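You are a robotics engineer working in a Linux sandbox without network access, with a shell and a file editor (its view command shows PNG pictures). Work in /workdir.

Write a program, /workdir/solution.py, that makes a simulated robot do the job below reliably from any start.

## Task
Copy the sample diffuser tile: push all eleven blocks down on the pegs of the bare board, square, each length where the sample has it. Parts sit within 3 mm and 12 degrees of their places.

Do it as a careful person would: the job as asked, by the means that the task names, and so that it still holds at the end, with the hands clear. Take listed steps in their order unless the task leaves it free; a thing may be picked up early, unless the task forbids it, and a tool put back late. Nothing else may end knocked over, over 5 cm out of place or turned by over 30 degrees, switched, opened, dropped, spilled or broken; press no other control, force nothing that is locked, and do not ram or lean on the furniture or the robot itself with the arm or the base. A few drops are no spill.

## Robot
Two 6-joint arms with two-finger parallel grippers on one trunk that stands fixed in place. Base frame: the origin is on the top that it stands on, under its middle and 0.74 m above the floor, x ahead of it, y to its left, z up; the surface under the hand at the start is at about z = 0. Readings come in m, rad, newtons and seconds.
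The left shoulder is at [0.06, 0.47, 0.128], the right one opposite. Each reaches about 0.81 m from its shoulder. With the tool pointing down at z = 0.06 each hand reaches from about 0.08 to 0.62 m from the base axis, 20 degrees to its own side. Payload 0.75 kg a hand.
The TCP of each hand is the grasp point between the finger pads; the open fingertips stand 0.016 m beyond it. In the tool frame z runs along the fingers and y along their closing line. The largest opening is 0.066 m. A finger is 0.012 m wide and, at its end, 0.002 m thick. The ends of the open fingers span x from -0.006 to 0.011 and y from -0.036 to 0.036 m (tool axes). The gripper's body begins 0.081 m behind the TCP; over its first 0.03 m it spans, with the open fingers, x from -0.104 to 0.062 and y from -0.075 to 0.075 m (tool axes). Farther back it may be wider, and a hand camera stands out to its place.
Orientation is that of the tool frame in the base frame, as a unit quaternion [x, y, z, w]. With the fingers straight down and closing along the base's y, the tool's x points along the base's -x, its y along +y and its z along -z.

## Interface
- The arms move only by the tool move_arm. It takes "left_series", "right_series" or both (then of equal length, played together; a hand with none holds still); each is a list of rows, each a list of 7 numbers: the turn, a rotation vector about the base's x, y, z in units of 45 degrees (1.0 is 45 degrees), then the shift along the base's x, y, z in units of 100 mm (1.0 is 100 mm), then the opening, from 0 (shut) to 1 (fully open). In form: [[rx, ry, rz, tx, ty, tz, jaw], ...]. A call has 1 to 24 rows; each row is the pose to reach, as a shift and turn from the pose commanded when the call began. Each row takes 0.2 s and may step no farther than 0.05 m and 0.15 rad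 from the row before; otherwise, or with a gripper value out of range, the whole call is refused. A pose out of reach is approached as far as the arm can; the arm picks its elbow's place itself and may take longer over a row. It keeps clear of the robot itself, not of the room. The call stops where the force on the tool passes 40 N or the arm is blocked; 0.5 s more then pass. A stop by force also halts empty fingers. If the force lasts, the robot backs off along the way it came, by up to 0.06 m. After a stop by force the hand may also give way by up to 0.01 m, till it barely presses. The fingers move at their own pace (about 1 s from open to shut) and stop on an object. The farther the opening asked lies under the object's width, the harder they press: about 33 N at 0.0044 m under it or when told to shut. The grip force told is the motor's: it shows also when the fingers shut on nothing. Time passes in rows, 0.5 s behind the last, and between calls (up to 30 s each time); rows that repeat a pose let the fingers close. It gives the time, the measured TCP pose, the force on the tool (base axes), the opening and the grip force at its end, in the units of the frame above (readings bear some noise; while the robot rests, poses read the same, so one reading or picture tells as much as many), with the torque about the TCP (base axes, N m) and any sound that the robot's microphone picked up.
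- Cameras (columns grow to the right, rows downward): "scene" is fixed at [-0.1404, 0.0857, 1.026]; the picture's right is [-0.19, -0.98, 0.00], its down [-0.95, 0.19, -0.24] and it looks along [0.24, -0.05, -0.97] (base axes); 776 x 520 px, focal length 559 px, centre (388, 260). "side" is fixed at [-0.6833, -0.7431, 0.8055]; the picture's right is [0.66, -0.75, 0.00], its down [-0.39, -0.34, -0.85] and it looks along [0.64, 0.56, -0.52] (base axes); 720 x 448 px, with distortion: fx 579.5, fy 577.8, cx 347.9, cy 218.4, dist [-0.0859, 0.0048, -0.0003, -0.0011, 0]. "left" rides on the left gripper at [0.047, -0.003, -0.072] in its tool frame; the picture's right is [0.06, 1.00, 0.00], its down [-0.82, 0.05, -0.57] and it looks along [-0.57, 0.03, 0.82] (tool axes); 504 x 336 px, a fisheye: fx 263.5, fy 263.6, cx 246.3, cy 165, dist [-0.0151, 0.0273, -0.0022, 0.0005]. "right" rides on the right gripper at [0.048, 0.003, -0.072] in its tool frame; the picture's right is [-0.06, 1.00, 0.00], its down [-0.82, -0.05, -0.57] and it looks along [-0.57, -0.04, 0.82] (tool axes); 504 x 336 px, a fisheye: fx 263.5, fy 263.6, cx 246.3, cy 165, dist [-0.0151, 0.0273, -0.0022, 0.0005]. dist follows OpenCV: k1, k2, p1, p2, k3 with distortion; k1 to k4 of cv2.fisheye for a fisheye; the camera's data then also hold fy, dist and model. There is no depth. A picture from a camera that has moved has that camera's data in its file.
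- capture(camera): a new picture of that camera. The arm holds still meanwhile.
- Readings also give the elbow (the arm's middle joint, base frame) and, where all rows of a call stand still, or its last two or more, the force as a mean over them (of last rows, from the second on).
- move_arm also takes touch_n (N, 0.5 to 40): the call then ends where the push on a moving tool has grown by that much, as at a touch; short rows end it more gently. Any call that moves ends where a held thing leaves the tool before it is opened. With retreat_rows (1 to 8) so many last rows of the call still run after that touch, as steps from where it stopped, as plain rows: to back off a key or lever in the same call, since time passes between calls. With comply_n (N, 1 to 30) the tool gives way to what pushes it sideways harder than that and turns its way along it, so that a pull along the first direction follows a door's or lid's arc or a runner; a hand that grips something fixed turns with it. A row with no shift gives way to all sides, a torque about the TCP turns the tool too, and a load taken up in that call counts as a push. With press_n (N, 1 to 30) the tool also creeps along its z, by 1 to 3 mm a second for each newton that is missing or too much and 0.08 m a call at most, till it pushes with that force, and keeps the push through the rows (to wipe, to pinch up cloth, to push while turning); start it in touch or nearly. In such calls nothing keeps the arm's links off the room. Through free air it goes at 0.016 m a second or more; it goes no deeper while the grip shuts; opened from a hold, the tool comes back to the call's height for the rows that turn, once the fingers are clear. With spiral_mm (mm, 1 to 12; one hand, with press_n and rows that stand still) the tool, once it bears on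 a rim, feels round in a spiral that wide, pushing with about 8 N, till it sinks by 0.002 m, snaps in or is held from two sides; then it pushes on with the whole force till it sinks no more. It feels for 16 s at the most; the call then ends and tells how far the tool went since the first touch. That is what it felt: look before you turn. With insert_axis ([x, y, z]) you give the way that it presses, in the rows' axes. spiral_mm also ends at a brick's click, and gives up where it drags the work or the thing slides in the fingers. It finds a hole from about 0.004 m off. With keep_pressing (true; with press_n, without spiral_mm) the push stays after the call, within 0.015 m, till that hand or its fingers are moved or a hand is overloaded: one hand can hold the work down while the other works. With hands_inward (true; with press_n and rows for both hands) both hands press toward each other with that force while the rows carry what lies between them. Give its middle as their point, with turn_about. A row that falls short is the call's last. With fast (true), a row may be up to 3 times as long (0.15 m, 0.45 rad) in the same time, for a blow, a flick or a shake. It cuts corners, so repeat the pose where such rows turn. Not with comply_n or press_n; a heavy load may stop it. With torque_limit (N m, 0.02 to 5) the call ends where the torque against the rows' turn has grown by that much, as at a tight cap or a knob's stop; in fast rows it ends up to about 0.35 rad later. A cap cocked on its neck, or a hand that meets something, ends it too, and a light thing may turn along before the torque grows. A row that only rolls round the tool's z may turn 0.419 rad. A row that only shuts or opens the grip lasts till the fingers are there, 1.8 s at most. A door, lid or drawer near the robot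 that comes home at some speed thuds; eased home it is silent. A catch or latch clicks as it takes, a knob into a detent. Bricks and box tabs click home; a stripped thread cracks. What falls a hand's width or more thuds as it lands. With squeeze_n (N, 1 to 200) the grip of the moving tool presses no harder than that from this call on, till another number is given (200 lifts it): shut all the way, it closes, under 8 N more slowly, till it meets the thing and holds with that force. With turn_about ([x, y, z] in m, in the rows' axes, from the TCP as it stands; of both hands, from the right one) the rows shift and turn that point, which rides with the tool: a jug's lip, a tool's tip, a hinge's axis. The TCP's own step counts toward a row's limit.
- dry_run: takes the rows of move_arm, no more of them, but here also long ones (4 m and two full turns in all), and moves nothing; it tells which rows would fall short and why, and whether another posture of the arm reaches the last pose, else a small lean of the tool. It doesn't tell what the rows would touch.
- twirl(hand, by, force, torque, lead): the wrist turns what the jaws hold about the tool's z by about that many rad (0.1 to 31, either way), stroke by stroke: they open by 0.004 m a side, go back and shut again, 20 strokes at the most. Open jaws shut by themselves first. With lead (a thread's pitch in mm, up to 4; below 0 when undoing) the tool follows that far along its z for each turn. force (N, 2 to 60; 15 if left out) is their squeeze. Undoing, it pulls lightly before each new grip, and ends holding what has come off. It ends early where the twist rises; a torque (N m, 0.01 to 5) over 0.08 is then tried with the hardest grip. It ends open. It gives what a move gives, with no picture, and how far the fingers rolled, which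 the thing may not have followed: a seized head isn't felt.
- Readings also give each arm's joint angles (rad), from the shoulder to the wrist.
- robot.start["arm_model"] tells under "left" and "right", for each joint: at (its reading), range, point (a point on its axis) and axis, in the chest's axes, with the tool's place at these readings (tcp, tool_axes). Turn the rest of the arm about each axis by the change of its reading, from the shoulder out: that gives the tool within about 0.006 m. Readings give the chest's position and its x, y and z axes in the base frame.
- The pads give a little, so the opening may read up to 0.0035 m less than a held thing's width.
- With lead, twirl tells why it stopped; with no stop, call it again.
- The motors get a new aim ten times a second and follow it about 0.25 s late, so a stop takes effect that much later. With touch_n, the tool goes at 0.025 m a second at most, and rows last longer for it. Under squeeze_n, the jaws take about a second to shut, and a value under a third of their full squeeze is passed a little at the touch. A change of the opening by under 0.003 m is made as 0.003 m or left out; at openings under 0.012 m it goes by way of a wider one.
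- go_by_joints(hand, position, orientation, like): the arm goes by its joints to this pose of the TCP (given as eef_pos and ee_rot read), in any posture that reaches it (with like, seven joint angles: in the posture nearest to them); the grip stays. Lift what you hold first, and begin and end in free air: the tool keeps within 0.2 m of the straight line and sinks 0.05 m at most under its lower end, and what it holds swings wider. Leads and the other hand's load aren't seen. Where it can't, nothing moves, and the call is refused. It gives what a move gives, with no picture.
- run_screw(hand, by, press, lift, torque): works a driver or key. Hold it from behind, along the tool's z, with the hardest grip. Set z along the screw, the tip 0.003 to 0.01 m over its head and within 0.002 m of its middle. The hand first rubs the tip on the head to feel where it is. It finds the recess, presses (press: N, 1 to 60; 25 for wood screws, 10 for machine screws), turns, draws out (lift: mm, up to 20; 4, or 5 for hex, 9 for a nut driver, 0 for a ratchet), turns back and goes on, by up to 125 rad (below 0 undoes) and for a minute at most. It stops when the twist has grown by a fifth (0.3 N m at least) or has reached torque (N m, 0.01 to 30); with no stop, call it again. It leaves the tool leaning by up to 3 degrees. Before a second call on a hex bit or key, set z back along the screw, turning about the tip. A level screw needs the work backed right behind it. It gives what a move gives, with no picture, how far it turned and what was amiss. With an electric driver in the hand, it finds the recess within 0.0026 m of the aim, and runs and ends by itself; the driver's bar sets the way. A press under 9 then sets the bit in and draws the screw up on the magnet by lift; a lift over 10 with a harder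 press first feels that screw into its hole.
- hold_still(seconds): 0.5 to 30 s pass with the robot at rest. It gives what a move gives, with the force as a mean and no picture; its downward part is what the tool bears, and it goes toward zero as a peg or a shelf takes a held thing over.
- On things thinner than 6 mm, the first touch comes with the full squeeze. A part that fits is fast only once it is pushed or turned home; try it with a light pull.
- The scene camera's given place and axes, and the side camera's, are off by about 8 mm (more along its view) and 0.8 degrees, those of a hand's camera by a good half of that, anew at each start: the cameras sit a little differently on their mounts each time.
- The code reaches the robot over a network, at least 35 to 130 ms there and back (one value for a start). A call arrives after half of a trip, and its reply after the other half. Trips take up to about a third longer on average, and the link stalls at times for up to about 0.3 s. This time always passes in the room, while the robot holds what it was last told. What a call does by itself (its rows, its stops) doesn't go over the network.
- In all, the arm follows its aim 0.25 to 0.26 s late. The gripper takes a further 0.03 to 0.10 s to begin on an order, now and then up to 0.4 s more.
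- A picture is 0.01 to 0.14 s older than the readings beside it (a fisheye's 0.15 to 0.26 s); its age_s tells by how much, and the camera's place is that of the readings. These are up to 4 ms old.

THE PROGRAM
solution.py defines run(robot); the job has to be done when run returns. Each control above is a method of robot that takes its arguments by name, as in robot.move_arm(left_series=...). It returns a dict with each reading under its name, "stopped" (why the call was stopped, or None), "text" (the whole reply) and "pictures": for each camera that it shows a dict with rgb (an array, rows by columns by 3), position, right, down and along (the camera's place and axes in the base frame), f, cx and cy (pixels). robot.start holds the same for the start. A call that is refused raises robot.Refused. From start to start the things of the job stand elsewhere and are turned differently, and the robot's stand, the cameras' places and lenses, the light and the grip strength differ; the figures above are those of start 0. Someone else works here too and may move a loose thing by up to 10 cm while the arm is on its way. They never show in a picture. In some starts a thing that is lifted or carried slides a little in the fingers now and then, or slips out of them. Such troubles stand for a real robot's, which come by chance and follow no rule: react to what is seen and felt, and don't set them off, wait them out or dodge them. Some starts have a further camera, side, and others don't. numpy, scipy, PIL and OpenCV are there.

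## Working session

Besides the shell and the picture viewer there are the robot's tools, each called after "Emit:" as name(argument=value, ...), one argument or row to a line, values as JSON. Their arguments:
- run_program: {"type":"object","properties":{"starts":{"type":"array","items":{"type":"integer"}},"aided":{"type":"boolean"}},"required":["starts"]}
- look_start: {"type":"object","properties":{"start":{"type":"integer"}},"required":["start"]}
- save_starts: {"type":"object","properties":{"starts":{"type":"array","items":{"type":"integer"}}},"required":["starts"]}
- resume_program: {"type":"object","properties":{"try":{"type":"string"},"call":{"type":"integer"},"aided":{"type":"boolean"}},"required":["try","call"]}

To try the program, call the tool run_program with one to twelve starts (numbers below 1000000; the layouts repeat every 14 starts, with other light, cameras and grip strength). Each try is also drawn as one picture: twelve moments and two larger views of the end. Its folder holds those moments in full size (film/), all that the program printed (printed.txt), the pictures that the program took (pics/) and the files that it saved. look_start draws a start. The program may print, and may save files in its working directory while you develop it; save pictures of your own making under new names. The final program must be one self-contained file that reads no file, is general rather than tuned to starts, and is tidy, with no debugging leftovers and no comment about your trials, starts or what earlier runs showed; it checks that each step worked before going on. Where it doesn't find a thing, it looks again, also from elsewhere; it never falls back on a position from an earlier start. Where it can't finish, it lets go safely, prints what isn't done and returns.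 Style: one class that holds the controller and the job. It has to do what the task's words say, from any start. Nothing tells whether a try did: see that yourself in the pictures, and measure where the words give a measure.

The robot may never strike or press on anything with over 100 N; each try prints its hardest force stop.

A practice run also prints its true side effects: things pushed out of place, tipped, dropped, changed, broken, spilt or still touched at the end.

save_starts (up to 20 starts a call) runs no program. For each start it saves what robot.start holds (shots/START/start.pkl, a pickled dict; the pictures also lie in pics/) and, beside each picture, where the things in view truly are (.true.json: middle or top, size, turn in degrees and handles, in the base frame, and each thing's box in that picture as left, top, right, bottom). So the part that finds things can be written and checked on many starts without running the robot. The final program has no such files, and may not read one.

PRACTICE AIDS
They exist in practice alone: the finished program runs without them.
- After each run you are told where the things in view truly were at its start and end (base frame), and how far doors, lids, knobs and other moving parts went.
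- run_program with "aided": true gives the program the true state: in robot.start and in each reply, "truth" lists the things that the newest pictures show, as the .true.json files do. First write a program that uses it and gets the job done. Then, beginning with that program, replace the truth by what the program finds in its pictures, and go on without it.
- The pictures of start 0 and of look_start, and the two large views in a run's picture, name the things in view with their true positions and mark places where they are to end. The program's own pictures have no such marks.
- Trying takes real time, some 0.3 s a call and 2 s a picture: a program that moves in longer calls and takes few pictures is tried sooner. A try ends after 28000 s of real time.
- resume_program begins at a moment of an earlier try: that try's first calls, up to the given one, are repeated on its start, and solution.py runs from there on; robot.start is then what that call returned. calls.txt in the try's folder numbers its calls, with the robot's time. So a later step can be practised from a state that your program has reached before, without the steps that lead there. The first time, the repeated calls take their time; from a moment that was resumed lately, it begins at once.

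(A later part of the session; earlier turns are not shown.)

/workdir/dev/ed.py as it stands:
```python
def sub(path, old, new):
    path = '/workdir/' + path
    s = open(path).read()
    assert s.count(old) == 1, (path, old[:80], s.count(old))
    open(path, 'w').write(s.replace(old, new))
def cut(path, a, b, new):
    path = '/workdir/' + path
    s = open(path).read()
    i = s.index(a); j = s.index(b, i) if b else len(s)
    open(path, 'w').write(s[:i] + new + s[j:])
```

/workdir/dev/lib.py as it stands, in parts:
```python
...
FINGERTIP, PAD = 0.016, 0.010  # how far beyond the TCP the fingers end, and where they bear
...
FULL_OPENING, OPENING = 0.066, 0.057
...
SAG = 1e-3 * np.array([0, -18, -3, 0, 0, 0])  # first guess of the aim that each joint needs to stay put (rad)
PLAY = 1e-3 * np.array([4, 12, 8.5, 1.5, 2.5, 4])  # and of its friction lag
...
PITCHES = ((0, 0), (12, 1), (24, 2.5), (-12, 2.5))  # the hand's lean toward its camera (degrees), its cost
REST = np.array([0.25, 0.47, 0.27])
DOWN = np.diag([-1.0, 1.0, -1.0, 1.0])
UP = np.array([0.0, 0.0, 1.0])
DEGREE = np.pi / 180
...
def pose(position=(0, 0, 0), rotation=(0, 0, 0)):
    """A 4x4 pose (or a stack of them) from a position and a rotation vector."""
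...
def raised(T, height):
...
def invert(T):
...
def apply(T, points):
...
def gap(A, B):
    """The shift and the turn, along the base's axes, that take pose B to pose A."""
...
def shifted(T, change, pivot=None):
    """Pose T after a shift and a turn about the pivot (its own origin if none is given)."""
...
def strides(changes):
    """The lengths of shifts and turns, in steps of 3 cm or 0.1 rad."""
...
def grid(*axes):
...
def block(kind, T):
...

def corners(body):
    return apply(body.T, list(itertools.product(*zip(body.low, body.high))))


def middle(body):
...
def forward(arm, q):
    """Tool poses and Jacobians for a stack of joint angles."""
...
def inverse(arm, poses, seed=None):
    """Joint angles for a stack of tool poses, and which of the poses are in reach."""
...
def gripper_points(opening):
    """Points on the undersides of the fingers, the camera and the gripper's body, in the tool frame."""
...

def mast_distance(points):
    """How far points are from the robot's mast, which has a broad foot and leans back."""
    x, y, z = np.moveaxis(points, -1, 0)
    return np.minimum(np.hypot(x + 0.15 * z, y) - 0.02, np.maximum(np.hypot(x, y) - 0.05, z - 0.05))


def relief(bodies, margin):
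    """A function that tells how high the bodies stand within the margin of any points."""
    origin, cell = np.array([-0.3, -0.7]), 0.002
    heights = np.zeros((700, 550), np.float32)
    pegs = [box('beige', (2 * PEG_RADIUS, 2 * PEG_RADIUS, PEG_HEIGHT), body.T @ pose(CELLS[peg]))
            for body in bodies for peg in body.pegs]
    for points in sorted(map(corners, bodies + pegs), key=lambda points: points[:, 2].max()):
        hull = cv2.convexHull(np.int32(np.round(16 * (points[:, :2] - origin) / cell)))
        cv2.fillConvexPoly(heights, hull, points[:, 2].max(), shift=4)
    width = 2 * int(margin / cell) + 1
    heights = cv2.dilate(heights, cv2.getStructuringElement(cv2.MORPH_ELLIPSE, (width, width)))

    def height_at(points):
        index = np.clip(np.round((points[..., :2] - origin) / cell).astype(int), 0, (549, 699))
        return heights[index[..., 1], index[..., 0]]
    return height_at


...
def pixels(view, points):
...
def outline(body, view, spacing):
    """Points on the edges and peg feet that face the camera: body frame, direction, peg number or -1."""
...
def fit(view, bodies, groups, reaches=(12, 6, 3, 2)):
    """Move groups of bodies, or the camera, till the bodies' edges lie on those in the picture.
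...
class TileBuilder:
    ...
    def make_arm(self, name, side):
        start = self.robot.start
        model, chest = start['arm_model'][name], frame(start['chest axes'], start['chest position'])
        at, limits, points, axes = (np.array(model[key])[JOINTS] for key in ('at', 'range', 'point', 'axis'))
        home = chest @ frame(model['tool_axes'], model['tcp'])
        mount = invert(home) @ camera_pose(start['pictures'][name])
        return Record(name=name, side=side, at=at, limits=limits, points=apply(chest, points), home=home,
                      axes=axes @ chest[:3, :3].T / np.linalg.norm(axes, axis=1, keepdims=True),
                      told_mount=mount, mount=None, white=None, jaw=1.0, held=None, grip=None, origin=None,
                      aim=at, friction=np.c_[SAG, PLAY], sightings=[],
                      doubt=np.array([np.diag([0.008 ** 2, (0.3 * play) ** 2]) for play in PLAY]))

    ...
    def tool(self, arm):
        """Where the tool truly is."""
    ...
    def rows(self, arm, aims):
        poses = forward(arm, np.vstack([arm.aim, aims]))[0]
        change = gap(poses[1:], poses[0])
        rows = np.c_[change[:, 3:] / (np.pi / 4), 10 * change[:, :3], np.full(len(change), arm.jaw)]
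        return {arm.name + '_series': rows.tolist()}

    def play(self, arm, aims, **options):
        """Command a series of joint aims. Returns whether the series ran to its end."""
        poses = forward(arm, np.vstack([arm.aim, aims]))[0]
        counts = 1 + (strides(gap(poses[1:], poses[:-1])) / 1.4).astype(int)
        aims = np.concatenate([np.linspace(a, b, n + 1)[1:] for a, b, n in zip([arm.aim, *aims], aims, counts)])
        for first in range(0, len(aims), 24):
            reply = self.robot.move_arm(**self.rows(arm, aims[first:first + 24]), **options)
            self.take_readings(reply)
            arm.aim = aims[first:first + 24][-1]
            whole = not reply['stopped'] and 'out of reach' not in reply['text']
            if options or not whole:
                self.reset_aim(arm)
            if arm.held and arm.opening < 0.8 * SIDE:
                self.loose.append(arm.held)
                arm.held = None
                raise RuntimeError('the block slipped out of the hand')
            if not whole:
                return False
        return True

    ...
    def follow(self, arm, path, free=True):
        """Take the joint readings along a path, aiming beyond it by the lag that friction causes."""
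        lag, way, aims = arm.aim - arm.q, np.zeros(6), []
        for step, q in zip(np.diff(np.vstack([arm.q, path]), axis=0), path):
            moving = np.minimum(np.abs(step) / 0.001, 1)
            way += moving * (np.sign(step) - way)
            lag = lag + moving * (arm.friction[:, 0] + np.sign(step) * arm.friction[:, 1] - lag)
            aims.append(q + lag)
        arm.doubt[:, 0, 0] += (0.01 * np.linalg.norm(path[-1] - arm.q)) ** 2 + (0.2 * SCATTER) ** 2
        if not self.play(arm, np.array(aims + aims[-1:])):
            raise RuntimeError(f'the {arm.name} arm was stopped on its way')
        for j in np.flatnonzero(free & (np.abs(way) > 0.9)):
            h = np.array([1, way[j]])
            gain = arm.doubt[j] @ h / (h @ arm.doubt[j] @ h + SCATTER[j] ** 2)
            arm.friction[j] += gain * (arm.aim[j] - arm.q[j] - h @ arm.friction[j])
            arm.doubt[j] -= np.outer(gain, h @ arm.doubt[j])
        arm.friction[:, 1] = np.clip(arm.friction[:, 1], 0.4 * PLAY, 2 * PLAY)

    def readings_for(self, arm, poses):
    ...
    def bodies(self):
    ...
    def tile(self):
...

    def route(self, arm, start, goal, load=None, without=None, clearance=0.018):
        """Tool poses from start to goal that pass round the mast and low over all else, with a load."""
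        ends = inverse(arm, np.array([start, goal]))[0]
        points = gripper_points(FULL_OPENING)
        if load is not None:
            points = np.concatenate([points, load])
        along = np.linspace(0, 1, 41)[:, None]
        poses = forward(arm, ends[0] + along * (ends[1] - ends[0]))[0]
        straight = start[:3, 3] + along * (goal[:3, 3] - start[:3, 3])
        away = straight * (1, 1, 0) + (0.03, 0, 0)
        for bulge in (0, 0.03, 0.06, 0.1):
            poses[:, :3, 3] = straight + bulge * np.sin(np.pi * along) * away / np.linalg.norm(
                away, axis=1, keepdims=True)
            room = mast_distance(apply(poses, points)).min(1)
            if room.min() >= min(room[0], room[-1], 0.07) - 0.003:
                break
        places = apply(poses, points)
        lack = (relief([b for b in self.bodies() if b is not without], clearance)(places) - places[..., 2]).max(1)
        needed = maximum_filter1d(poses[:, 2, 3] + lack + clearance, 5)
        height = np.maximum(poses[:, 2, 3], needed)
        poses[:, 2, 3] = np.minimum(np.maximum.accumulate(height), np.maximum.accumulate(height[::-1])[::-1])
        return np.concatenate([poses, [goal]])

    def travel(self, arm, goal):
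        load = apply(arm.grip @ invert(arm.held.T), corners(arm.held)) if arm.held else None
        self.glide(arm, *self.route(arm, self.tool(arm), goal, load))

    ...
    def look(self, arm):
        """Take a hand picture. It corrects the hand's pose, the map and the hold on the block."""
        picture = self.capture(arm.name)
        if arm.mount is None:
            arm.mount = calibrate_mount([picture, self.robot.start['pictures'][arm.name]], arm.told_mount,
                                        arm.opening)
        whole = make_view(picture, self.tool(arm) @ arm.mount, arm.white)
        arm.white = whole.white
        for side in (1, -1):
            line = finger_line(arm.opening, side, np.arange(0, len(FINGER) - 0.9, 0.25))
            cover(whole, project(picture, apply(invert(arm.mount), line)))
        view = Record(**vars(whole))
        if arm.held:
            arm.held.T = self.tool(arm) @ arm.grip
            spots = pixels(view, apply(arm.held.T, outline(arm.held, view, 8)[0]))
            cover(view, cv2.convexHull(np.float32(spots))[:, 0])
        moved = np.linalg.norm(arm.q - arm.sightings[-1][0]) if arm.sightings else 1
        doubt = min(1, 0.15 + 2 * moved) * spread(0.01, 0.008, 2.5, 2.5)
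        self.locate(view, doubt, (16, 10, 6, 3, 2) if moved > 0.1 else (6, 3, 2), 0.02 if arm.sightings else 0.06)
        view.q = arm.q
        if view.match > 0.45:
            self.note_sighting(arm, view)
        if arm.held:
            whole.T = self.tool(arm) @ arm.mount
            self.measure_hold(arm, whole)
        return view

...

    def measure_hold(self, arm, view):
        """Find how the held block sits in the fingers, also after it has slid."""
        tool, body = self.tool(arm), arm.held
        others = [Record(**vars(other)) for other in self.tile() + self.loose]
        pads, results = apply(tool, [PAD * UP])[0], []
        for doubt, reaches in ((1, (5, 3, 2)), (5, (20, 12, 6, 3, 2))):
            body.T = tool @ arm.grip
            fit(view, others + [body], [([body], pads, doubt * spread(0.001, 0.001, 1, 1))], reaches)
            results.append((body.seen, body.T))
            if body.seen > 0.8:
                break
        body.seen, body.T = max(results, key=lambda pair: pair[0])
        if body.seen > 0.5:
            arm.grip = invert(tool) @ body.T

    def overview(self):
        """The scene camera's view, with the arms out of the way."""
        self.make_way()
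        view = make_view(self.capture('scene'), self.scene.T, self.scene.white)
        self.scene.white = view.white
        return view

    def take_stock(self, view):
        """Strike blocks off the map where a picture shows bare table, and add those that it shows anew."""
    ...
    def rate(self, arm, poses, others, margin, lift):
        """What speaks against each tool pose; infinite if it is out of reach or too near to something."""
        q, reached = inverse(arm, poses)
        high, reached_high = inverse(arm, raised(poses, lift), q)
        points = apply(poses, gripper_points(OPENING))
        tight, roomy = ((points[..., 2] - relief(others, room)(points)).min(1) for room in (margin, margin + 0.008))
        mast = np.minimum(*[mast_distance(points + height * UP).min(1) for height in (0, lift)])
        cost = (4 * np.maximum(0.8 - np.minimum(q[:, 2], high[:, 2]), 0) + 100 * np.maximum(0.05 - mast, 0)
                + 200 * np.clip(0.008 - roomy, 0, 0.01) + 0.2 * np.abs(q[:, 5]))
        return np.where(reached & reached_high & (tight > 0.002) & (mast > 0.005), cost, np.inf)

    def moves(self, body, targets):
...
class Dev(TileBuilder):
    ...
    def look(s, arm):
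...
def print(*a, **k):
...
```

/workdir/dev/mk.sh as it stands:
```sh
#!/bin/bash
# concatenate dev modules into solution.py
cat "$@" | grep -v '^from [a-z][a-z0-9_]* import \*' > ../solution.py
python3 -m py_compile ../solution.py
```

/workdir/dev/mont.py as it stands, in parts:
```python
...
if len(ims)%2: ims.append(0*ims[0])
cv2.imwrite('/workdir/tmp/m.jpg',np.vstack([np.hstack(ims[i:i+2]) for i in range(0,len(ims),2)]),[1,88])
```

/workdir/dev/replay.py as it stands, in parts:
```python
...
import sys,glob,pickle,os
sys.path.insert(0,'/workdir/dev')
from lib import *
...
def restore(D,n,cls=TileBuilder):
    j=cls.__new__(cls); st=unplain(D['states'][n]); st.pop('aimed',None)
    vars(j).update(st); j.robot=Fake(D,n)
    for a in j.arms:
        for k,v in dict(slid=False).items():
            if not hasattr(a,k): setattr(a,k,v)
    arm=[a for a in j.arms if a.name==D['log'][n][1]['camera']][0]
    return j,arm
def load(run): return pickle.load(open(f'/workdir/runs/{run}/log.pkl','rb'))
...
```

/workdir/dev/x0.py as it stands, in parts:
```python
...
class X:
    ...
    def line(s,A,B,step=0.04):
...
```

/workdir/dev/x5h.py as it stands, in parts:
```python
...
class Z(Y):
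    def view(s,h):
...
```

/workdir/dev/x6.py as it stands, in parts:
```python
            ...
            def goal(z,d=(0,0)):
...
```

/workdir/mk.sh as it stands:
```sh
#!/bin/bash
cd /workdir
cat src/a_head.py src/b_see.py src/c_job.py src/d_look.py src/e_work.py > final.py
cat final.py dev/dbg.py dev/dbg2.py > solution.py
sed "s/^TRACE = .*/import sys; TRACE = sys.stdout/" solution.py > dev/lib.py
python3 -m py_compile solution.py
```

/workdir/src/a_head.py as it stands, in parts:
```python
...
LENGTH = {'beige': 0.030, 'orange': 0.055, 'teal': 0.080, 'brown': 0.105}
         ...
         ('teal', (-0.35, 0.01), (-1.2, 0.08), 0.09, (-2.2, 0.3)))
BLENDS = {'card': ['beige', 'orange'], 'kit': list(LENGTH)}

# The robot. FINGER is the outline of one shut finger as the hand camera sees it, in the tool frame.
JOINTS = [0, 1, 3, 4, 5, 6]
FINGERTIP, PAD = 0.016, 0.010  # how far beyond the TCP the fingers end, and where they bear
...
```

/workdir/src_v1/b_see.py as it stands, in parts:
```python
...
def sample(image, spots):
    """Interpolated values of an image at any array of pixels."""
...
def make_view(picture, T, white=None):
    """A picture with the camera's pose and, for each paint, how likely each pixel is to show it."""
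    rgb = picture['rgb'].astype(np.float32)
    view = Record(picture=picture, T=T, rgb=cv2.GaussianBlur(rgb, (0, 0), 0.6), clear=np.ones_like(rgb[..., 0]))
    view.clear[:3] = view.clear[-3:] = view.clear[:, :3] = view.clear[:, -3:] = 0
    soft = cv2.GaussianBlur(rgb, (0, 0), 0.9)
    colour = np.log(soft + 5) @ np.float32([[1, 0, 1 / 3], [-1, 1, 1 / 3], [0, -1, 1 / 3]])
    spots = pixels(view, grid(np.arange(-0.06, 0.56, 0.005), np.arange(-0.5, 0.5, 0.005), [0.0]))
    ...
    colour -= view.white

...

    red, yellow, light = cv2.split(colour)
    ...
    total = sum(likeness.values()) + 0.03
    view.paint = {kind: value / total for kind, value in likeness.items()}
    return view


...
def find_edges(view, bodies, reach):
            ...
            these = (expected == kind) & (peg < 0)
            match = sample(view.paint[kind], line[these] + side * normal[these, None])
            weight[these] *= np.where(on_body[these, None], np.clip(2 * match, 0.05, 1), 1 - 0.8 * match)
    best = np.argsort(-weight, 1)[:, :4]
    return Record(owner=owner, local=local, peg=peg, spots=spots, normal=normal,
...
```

```bash
cd /workdir; cat > /tmp/e.py <<'E'
import sys; sys.path.insert(0,'/workdir/dev')
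from ed import *
sub('src/a_head.py',"BLENDS = {'card': ['beige', 'orange'], 'kit': list(LENGTH)}\n","""BLENDS = {'card': ['beige', 'orange'], 'kit': list(LENGTH)}
MISTAKEN = {'beige': ['orange', 'brown', 'glare'], 'orange': ['beige', 'brown', 'glare'],
            'brown': ['orange', 'beige', 'dark'], 'teal': ['dark']}  # what a paint can pass for in shade or glare
""")
sub('src/b_see.py',"""    view.paint = {kind: value / total for kind, value in likeness.items()}
""","""    view.paint = {kind: value / total for kind, value in likeness.items()}
    view.paint['glare'] = np.clip((soft[..., 0] - 232) / 12, 0, 1)
""")
sub('src/b_see.py',"""            match = sample(view.paint[kind], line[these] + side * normal[these, None])
            weight[these] *= np.where(on_body[these, None], np.clip(2 * match, 0.05, 1), 1 - 0.8 * match)
""","""            match, *alike = (sample(view.paint[paint], line[these] + side * normal[these, None])
                             for paint in [kind] + MISTAKEN[kind])
            weight[these] *= np.where(on_body[these, None], np.clip(2 * match + 0.6 * sum(alike), 0.05, 1),
                                      1 - 0.8 * match)
""")
E
python3 /tmp/e.py; ./mk.sh; export OMP_NUM_THREADS=1; time python3 dev/replay.py '021*' 2 rp1 | tail -1
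cat > dev/cmp.py <<'E'
import sys,pickle,numpy as np
A,B=(pickle.load(open(f'/workdir/tmp/{n}.pkl','rb')) for n in sys.argv[1:3])
d=np.array([np.linalg.norm((a[5]-b[5])[:3,3])*1e3 for a,b in zip(A,B)]); print('cam diff',np.percentile(d,[50,90,99,100]).round(2))
for i in np.argsort(-d)[:5]: print(A[i][:2],round(d[i],1),np.round(A[i][2:5],2),np.round(B[i][2:5],2))
print('lowest')
for i in np.argsort([b[3]+(b[4]<60) for b in B])[:6]: print(A[i][:2],round(d[i],1),np.round(A[i][2:5],2),np.round(B[i][2:5],2))
print('held'); 
for i in np.argsort([b[6] if b[6]>=0 else 9 for b in B])[:8]: print(A[i][:2],round(A[i][6],2),round(B[i][6],2),(B[i][7][:3,3]*1e3).round(1))
E
python3 dev/cmp.py rp0 rp1
```

```text
497 match [0.48 0.8  0.86 0.92 0.94] tile [0.4  0.77 0.86 0.91 0.94]
cam diff [ 0.03  0.1   0.73 11.31]
('021_start3', 215) 11.3 [  0.35   0.37 224.  ] [  0.48   0.4  240.  ]
('021_start6', 156) 5.0 [ 0.73  0.17 13.  ] [ 0.82  0.33 18.  ]
('021_start1', 43) 3.0 [ 0.89  0.51 45.  ] [ 0.97  0.9  39.  ]
('021_start6', 118) 0.9 [  0.8    0.62 208.  ] [  0.87   0.77 209.  ]
('021_start4', 37) 0.8 [  0.75   0.51 221.  ] [  0.94   0.92 219.  ]
lowest
('021_start3', 215) 11.3 [  0.35   0.37 224.  ] [  0.48   0.4  240.  ]
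('021_start6', 47) 0.0 [  0.8    0.76 134.  ] [  0.8    0.76 134.  ]
('021_start6', 129) 0.2 [  0.88   0.7  110.  ] [  0.89   0.76 110.  ]
('021_start6', 118) 0.9 [  0.8    0.62 208.  ] [  0.87   0.77 209.  ]
('021_start6', 425) 0.1 [  0.81   0.77 438.  ] [  0.81   0.77 437.  ]
('021_start9', 136) 0.0 [  0.79   0.78 483.  ] [  0.8    0.78 483.  ]
held
('021_start7', 234) 0.3 0.31 [ 1.5 -0.1 24.9]
('021_start7', 266) 0.42 0.43 [-8.  -4.7 30. ]
('021_start7', 254) 0.46 0.46 [-5.6 -2.9 30.4]
('021_start7', 262) 0.5 0.5 [-7.  -3.9 30.2]
('021_start7', 258) 0.57 0.53 [-6.7 -3.4 30.1]
('021_start4', 46) 0.55 0.55 [-4.3 -3.4 21.2]
('021_start7', 246) 0.59 0.57 [-2.4 -2.5 28.7]
('021_start4', 50) 0.33 0.59 [-4.9 -3.1 20.1]
real	0m34.521s
user	0m55.495s
sys	0m1.428s
```

```bash
cd /workdir; cat dev/ed.py; cat > /tmp/e.py <<'E'
import sys; sys.path.insert(0,'/workdir/dev')
from ed import *
A,B,C,D,W=['src/'+n+'.py' for n in 'a_head b_see c_job d_look e_work'.split()]
sub(A,'''def corners(body):
    return apply(body.T, list(itertools.product(*zip(body.low, body.high))))
''','''def corners(body):
    """The corners of a body, and of two cuts across its length."""
    return apply(body.T, grid(*map(np.linspace, body.low, body.high, (2, 2, 4))).reshape(-1, 3))
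''')
cut(A,'def mast_distance(points):','def relief(','''def between_pads(grip):
    """The nearest pose in the tool frame at which two sides of a block lie flat on the pads."""
    side = grip[:3, np.abs(grip[1, :2]).argmax()]
    T = shifted(grip, np.r_[0, 0, 0, np.cross(side, (0, np.sign(side[1]), 0))], PAD * UP)
    T[1, 3] = 0
    return T


def room(arm, poses, points):
    """How far, at each tool pose, points keep from the robot's leaning mast and from the arm's shoulder."""
    x, y, z = np.moveaxis(apply(poses, points), -1, 0)
    mast = np.minimum(np.hypot(x + 0.15 * z, y) - 0.02, np.maximum(np.hypot(x, y) - 0.05, z - 0.05))
    shoulder = np.hypot(x - arm.points[0, 0], y - arm.points[0, 1])[..., points[:, 0] > -0.06] - SHOULDER_RADIUS
    return np.minimum(mast.min(-1), shoulder.min(-1))


''')
sub(A,"REST = np.array","SHOULDER_RADIUS = 0.085\nREST = np.array")
sub(C,"""        change = gap(poses[1:], poses[0])
        rows =""","""        change = gap(poses[1:], poses[0])
        for before, turn in zip(change[:, 3:], change[1:, 3:]):
            if before @ turn < -2:  # past half a turn: keep counting the same way round
                turn *= 1 - 2 * np.pi / np.linalg.norm(turn)
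        rows =""")
sub(C,"""                self.loose.append(arm.held)
                arm.held = None
""","""                arm.held = None
""")
sub(C,"""        for j in np.flatnonzero(free & (np.abs(way) > 0.9)):""","""        for j in np.flatnonzero((np.abs(way) > 0.9) & (free and np.linalg.norm(arm.force) < 10)):""")
sub(C,"""        arm.friction[:, 1] = np.clip(arm.friction[:, 1], 0.4 * PLAY, 2 * PLAY)
""","""        arm.friction = np.clip(arm.friction, np.c_[SAG - 0.02, 0.4 * PLAY], np.c_[SAG + 0.02, 2 * PLAY])
""")
cut(C,"    def route(self","    def travel(",'''    def route(self, arm, start, goal, load=None, without=None, clearance=0.022):
        """Tool poses from start to goal that pass round the robot and low over all else, with a load."""
        ends = inverse(arm, np.array([start, goal]))[0]
        points = gripper_points(FULL_OPENING)
        if load is not None:
            points = np.concatenate([points, load])
        along, way = np.linspace(0, 1, 41)[:, None], goal[:3, 3] - start[:3, 3]
        poses = forward(arm, ends[0] + along * (ends[1] - ends[0]))[0]
        poses[:, :3, 3] = start[:3, 3] + along * way
        bulges = grid([0, 0.03, 0.06, 0.1], np.arange(-0.09, 0.1, 0.03), [0]).reshape(-1, 3)
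        choices = pose(bulges[:, None] * np.sin(np.pi * along)) @ poses
        crowding = (np.maximum(0.07 - room(arm, choices, points), 0) ** 3).mean(1)
        poses = choices[(crowding + 1e-3 * (bulges ** 2).sum(1)).argmin()]
        places = apply(poses, points)
        lack = (relief([b for b in self.bodies() if b is not without], 0.018)(places) - places[..., 2]).max(1)
        needed = maximum_filter1d(poses[:, 2, 3] + lack + clearance, 5)
        height = np.maximum(poses[:, 2, 3], needed)
        poses[:, 2, 3] = np.minimum(np.maximum.accumulate(height), np.maximum.accumulate(height[::-1])[::-1])
        return np.concatenate([poses, [goal]])

''')
sub(C,"sightings=[],","sightings=[], tried=[],")
cut(D,"    def measure_hold(","    def overview(",'''    def measure_hold(self, arm, view):
        """Find how the held block sits between the pads, also after it has slid or swung."""
        view.T, to_tool = arm.mount, invert(self.tool(arm))
        behind = [Record(**{**vars(other), 'T': to_tool @ other.T}) for other in self.tile() + self.loose]
        body, before = block(arm.held.kind, None), between_pads(arm.grip)
        freedom = np.r_[0.002, 0.0004, 0.002, np.array([0.5, 3, 0.5]) * DEGREE]

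        def refit(start, others, reaches):
            body.T = start
            fit(view, others + [body], [([body], PAD * UP, freedom)], reaches)
            return body.seen, body.T

        seen, grip = refit(before, behind, (5, 3, 2))
        if seen < 0.8:
            slides = grid([-0.005, 0, 0.005], [0], np.arange(-0.008, 0.015, 0.004), [0],
                          np.arange(-30, 31, 10) * DEGREE, [0]).reshape(-1, 6)
            found = [refit(start, [], (10, 5, 2)) for start in shifted(before, slides, PAD * UP)]
            better = refit(between_pads(max(found, key=lambda pair: pair[0])[1]), behind, (5, 3, 2))
            if better[0] > seen + 0.05:
                seen, grip = better
        arm.held.seen, arm.grip = seen, grip if seen > 0.55 else before

''')
sub(D,"""            whole.T = self.tool(arm) @ arm.mount
""","")
sub(W,"""        mast = np.minimum(*[mast_distance(points + height * UP).min(1) for height in (0, lift)])
        cost = (4 * np.maximum(0.8 - np.minimum(q[:, 2], high[:, 2]), 0) + 100 * np.maximum(0.05 - mast, 0)
                + 200 * np.clip(0.008 - roomy, 0, 0.01) + 0.2 * np.abs(q[:, 5]))
        return np.where(reached & reached_high & (tight > 0.002) & (mast > 0.005), cost, np.inf)
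""","""        own = np.minimum(*[room(arm, raised(poses, height), gripper_points(OPENING)) for height in (0, lift)])
        cost = (4 * np.maximum(0.8 - np.minimum(q[:, 2], high[:, 2]), 0) + 100 * np.maximum(0.05 - own, 0)
                + 200 * np.clip(0.008 - roomy, 0, 0.01) + 0.2 * np.abs(q[:, 5])
                + sum(3 * (strides(gap(poses, T)) < 0.8) for T in arm.tried))
        return np.where(reached & reached_high & (tight > 0.002) & (own > 0.005), cost, np.inf)
""")
sub(W,"relief(others, room)(points)).min(1) for room in (margin, margin + 0.008))","relief(others, wide)(points)).min(1) for wide in (margin, margin + 0.008))")
E
python3 /tmp/e.py; ./mk.sh; sed -i 's/dict(slid=False)/dict(tried=[])/' dev/replay.py
cat > dev/t30.py <<'E'
import sys; sys.path.insert(0,'/workdir/dev')
from replay import *
run=sys.argv[1]; D=load(run); grip=None; ims=[]
for n in sorted(D['states']):
    if not int(sys.argv[2])<=n<=int(sys.argv[3]): continue
    j,arm=restore(D,n)
    if not arm.held: grip=None; continue
    if grip is not None: arm.grip=grip
    t=time.time(); v=j.look(arm); grip=arm.grip
    print(n,'%.2f'%arm.held.seen,grip[:3,3]*1e3,'pitch %.1f'%np.degrees(np.arctan2(grip[0,2],-grip[2,2])),'open %.1f'%(arm.opening*1e3),'%.1fs'%(time.time()-t),file=sys.stderr)
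    im=cv2.resize(v.picture['rgb'][...,::-1],None,fx=1.5,fy=1.5); v.T=arm.mount
    for p in pixels(v,apply(grip,outline(block(arm.held.kind,grip),v,4)[0])): cv2.circle(im,tuple(int(x) for x in np.round(((p+.5)*1.5-.5)*16)),16,(255,0,255),-1,cv2.LINE_AA,4)
    cv2.putText(im,str(n),(220,22),0,.8,(0,255,255),2); ims.append(im[:400,200:560])
ims=ims[:8]; ims+=[0*ims[0]]*(-len(ims)%4)
cv2.imwrite('/workdir/tmp/m.jpg',np.vstack([np.hstack(ims[i:i+4]) for i in range(0,len(ims),4)]))
E
python3 dev/t30.py 021_start7 226 256; cp tmp/m.jpg tmp/m7.jpg; python3 dev/t30.py 021_start4 38 52
```

```text
def sub(path, old, new):
    path = '/workdir/' + path
    s = open(path).read()
    assert s.count(old) == 1, (path, old[:80], s.count(old))
    open(path, 'w').write(s.replace(old, new))
def cut(path, a, b, new):
    path = '/workdir/' + path
    s = open(path).read()
    i = s.index(a); j = s.index(b, i) if b else len(s)
    open(path, 'w').write(s[:i] + new + s[j:])227 0.86 [ 1.54 -0.06 24.86] pitch 0.2 open 35.4 0.1s
229 0.88 [ 1.53 -0.1  24.88] pitch 0.1 open 35.4 0.1s
232 0.64 [ 7.04 -0.17 18.44] pitch -32.9 open 35.4 1.2s
234 0.69 [ 7.79 -0.17 15.02] pitch -34.5 open 35.4 1.3s
236 0.82 [17.01 -0.09 12.62] pitch -66.4 open 35.2 1.4s
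238 0.85 [16.95 -0.18 12.82] pitch -66.2 open 35.2 0.2s
240 0.77 [17.16 -0.1  12.53] pitch -66.8 open 35.2 1.3s
242 0.78 [17.45 -0.02 12.24] pitch -67.3 open 35.2 1.4s
244 0.77 [17.03  0.13 12.6 ] pitch -66.6 open 35.2 1.3s
246 0.70 [17.27  0.05 12.37] pitch -67.1 open 35.2 1.2s
248 0.85 [17.97  0.14 12.18] pitch -69.1 open 35.2 0.1s
250 0.81 [18.66  0.3  11.67] pitch -70.7 open 35.2 0.1s
252 0.60 [19.07  0.06 11.19] pitch -70.6 open 35.2 1.2s
254 0.72 [22.99 -0.79  4.6 ] pitch -61.6 open 35.2 1.2s
256 0.67 [29.03 -0.1  -0.38] pitch -70.3 open 35.2 1.1s
44 0.95 [-0.81 -0.46 39.21] pitch 1.3 open 34.8 1.2s
46 0.89 [-0.91 -0.37 39.44] pitch 1.5 open 34.8 0.1s
48 0.71 [-18.71   0.07  51.24] pitch 19.6 open 34.8 1.1s
50 0.74 [-16.32  -0.08  42.72] pitch 23.1 open 34.8 1.1s
52 0.88 [ 2.27 -0.29 31.94] pitch -2.3 open 34.8 1.1s
```

```bash
cd /workdir; python3 -c "
import cv2,numpy as np
a=cv2.imread('tmp/m7.jpg');b=cv2.imread('tmp/m.jpg');cv2.imwrite('tmp/m.jpg',np.vstack([a[:400],b[:400]]))"
```

```text
(no output)
```

View /workdir/tmp/m.jpg

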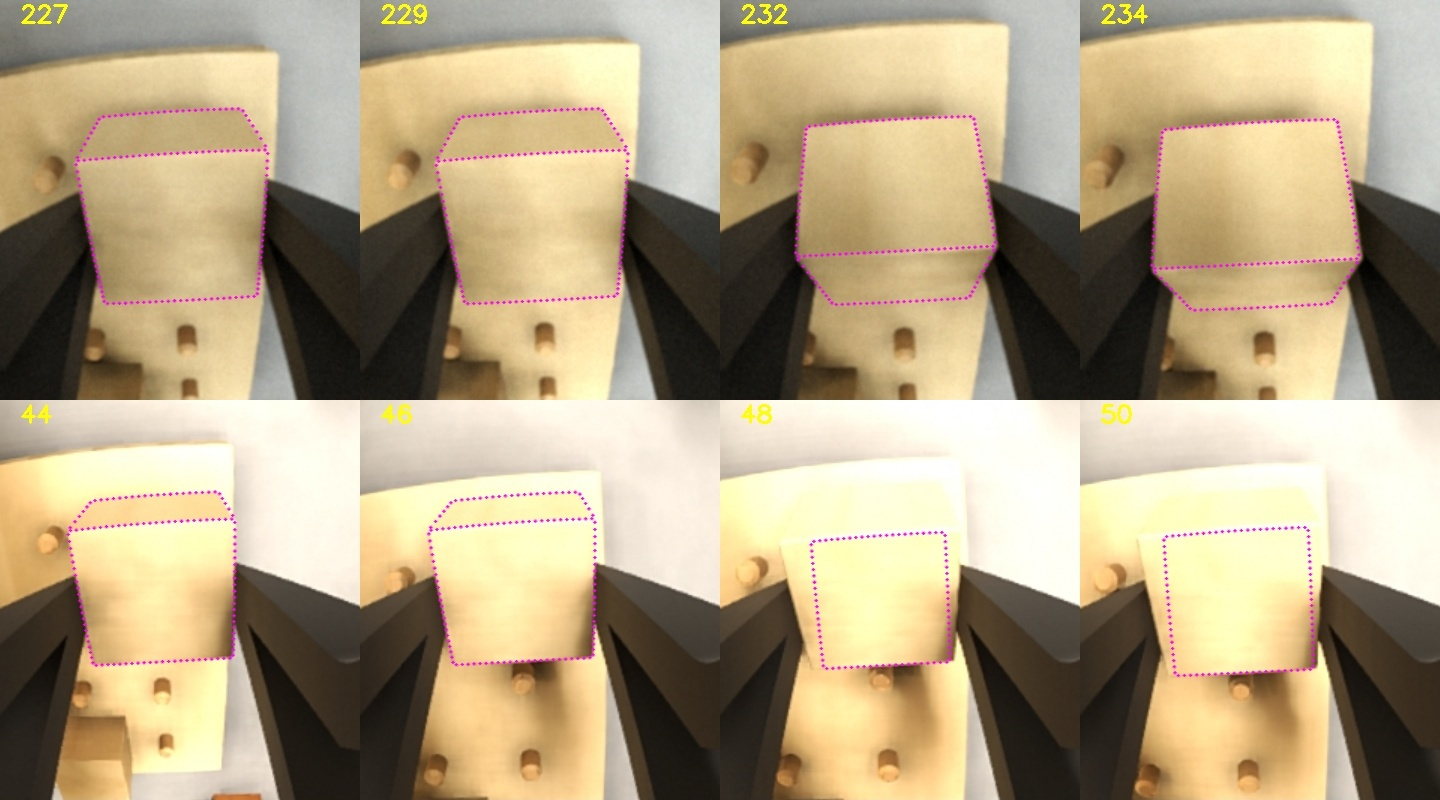

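```bash
cd /workdir; cat > /tmp/e.py <<'E'
import sys; sys.path.insert(0,'/workdir/dev')
from ed import *
A,B,C,D,W=['src/'+n+'.py' for n in 'a_head b_see c_job d_look e_work'.split()]
cut(D,"        def refit(start, others, reaches):","    def overview(",'''        def refit(start, others, reaches):
            body.T = start
            fit(view, others + [body], [([body], PAD * UP, freedom)], reaches)
            moved = np.linalg.norm(corners(body) - corners(block(body.kind, before)), axis=1).mean()
            return Record(merit=body.seen - 6 * min(moved, 0.03), seen=body.seen, grip=body.T)

        best = refit(before, behind, (5, 3, 2))
        if best.seen < 0.8:
            slides = grid([-0.005, 0, 0.005], [0], np.arange(-0.008, 0.017, 0.004), [0],
                          np.arange(-30, 31, 10) * DEGREE, [0]).reshape(-1, 6)
            other = max((refit(start, [], (10, 5, 2)) for start in shifted(before, slides, PAD * UP)),
                        key=lambda result: result.merit)
            other = refit(between_pads(other.grip), behind, (5, 3, 2))
            best = other if other.merit > best.merit + 0.05 else best
        arm.held.seen, arm.grip = best.seen, best.grip if best.seen > 0.5 else before

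''')
E
python3 /tmp/e.py; ./mk.sh; python3 dev/t30.py 021_start7 226 236;  python3 dev/t30.py 021_start4 38 70; export OMP_NUM_THREADS=1; python3 dev/replay.py '021*' 2 rp2 | tail -1; python3 - <<'E'
import pickle,numpy as np
A,B=(pickle.load(open(f'/workdir/tmp/{n}.pkl','rb')) for n in ('rp0','rp2'))
R=[(a[0],a[1],a[6],b[6],np.linalg.norm((a[7]-b[7])[:3,3])*1e3) for a,b in zip(A,B) if a[6]>=0]
print(np.percentile([r[3] for r in R],[1,5,25,50]),np.percentile([r[4] for r in R],[50,75,90]))
for r in sorted(R,key=lambda r:-r[4])[:22]: print(r[0],r[1],np.round(r[2:],2))
E
```

```text
497 match [0.48 0.8  0.86 0.92 0.94] tile [0.4  0.77 0.86 0.91 0.94]
[0.63752809 0.818656   0.87586207 0.92963248] [0.03903726 0.07398284 0.14864475]
021_start7 254 [ 0.46  0.69 19.69]
021_start4 46 [ 0.55  0.89 18.81]
021_start4 50 [ 0.33  0.85 12.72]
021_start7 275 [0.64 0.82 5.3 ]
021_start7 270 [0.63 0.76 4.7 ]
021_start7 266 [0.42 0.52 4.69]
021_start7 250 [0.7  0.72 4.38]
021_start7 262 [0.5  0.63 3.84]
021_start7 234 [0.3  0.59 3.78]
021_start7 246 [0.59 0.66 3.76]
021_start7 258 [0.57 0.65 3.61]
021_start7 238 [0.6  0.58 1.23]
021_start7 242 [0.72 0.69 0.68]
021_start9 425 [0.96 0.97 0.33]
021_start9 429 [0.85 0.93 0.33]
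021_start6 173 [0.96 1.   0.31]
021_start9 405 [0.94 0.96 0.3 ]
021_start6 60 [0.85 0.9  0.24]
021_start9 409 [0.92 0.93 0.24]
021_start9 421 [0.96 0.97 0.24]
021_start8 438 [0.77 0.83 0.22]
021_start9 417 [0.97 0.98 0.22]227 0.86 [ 1.54 -0.06 24.86] pitch 0.2 open 35.4 0.1s
229 0.88 [ 1.53 -0.1  24.88] pitch 0.1 open 35.4 0.1s
232 0.64 [ 7.04 -0.17 18.44] pitch -32.9 open 35.4 1.4s
234 0.69 [ 7.79 -0.17 15.02] pitch -34.5 open 35.4 1.4s
236 0.82 [17.01 -0.09 12.62] pitch -66.4 open 35.2 1.3s
44 0.95 [-0.81 -0.46 39.21] pitch 1.3 open 34.8 1.4s
46 0.89 [-0.91 -0.38 39.44] pitch 1.5 open 34.8 0.1s
48 0.78 [ 4.14 -0.33 34.2 ] pitch -8.5 open 34.8 1.4s
50 0.84 [ 2.49 -0.31 32.  ] pitch -3.1 open 34.8 0.1s
52 0.87 [ 2.27 -0.31 31.95] pitch -2.3 open 34.8 0.1s
```

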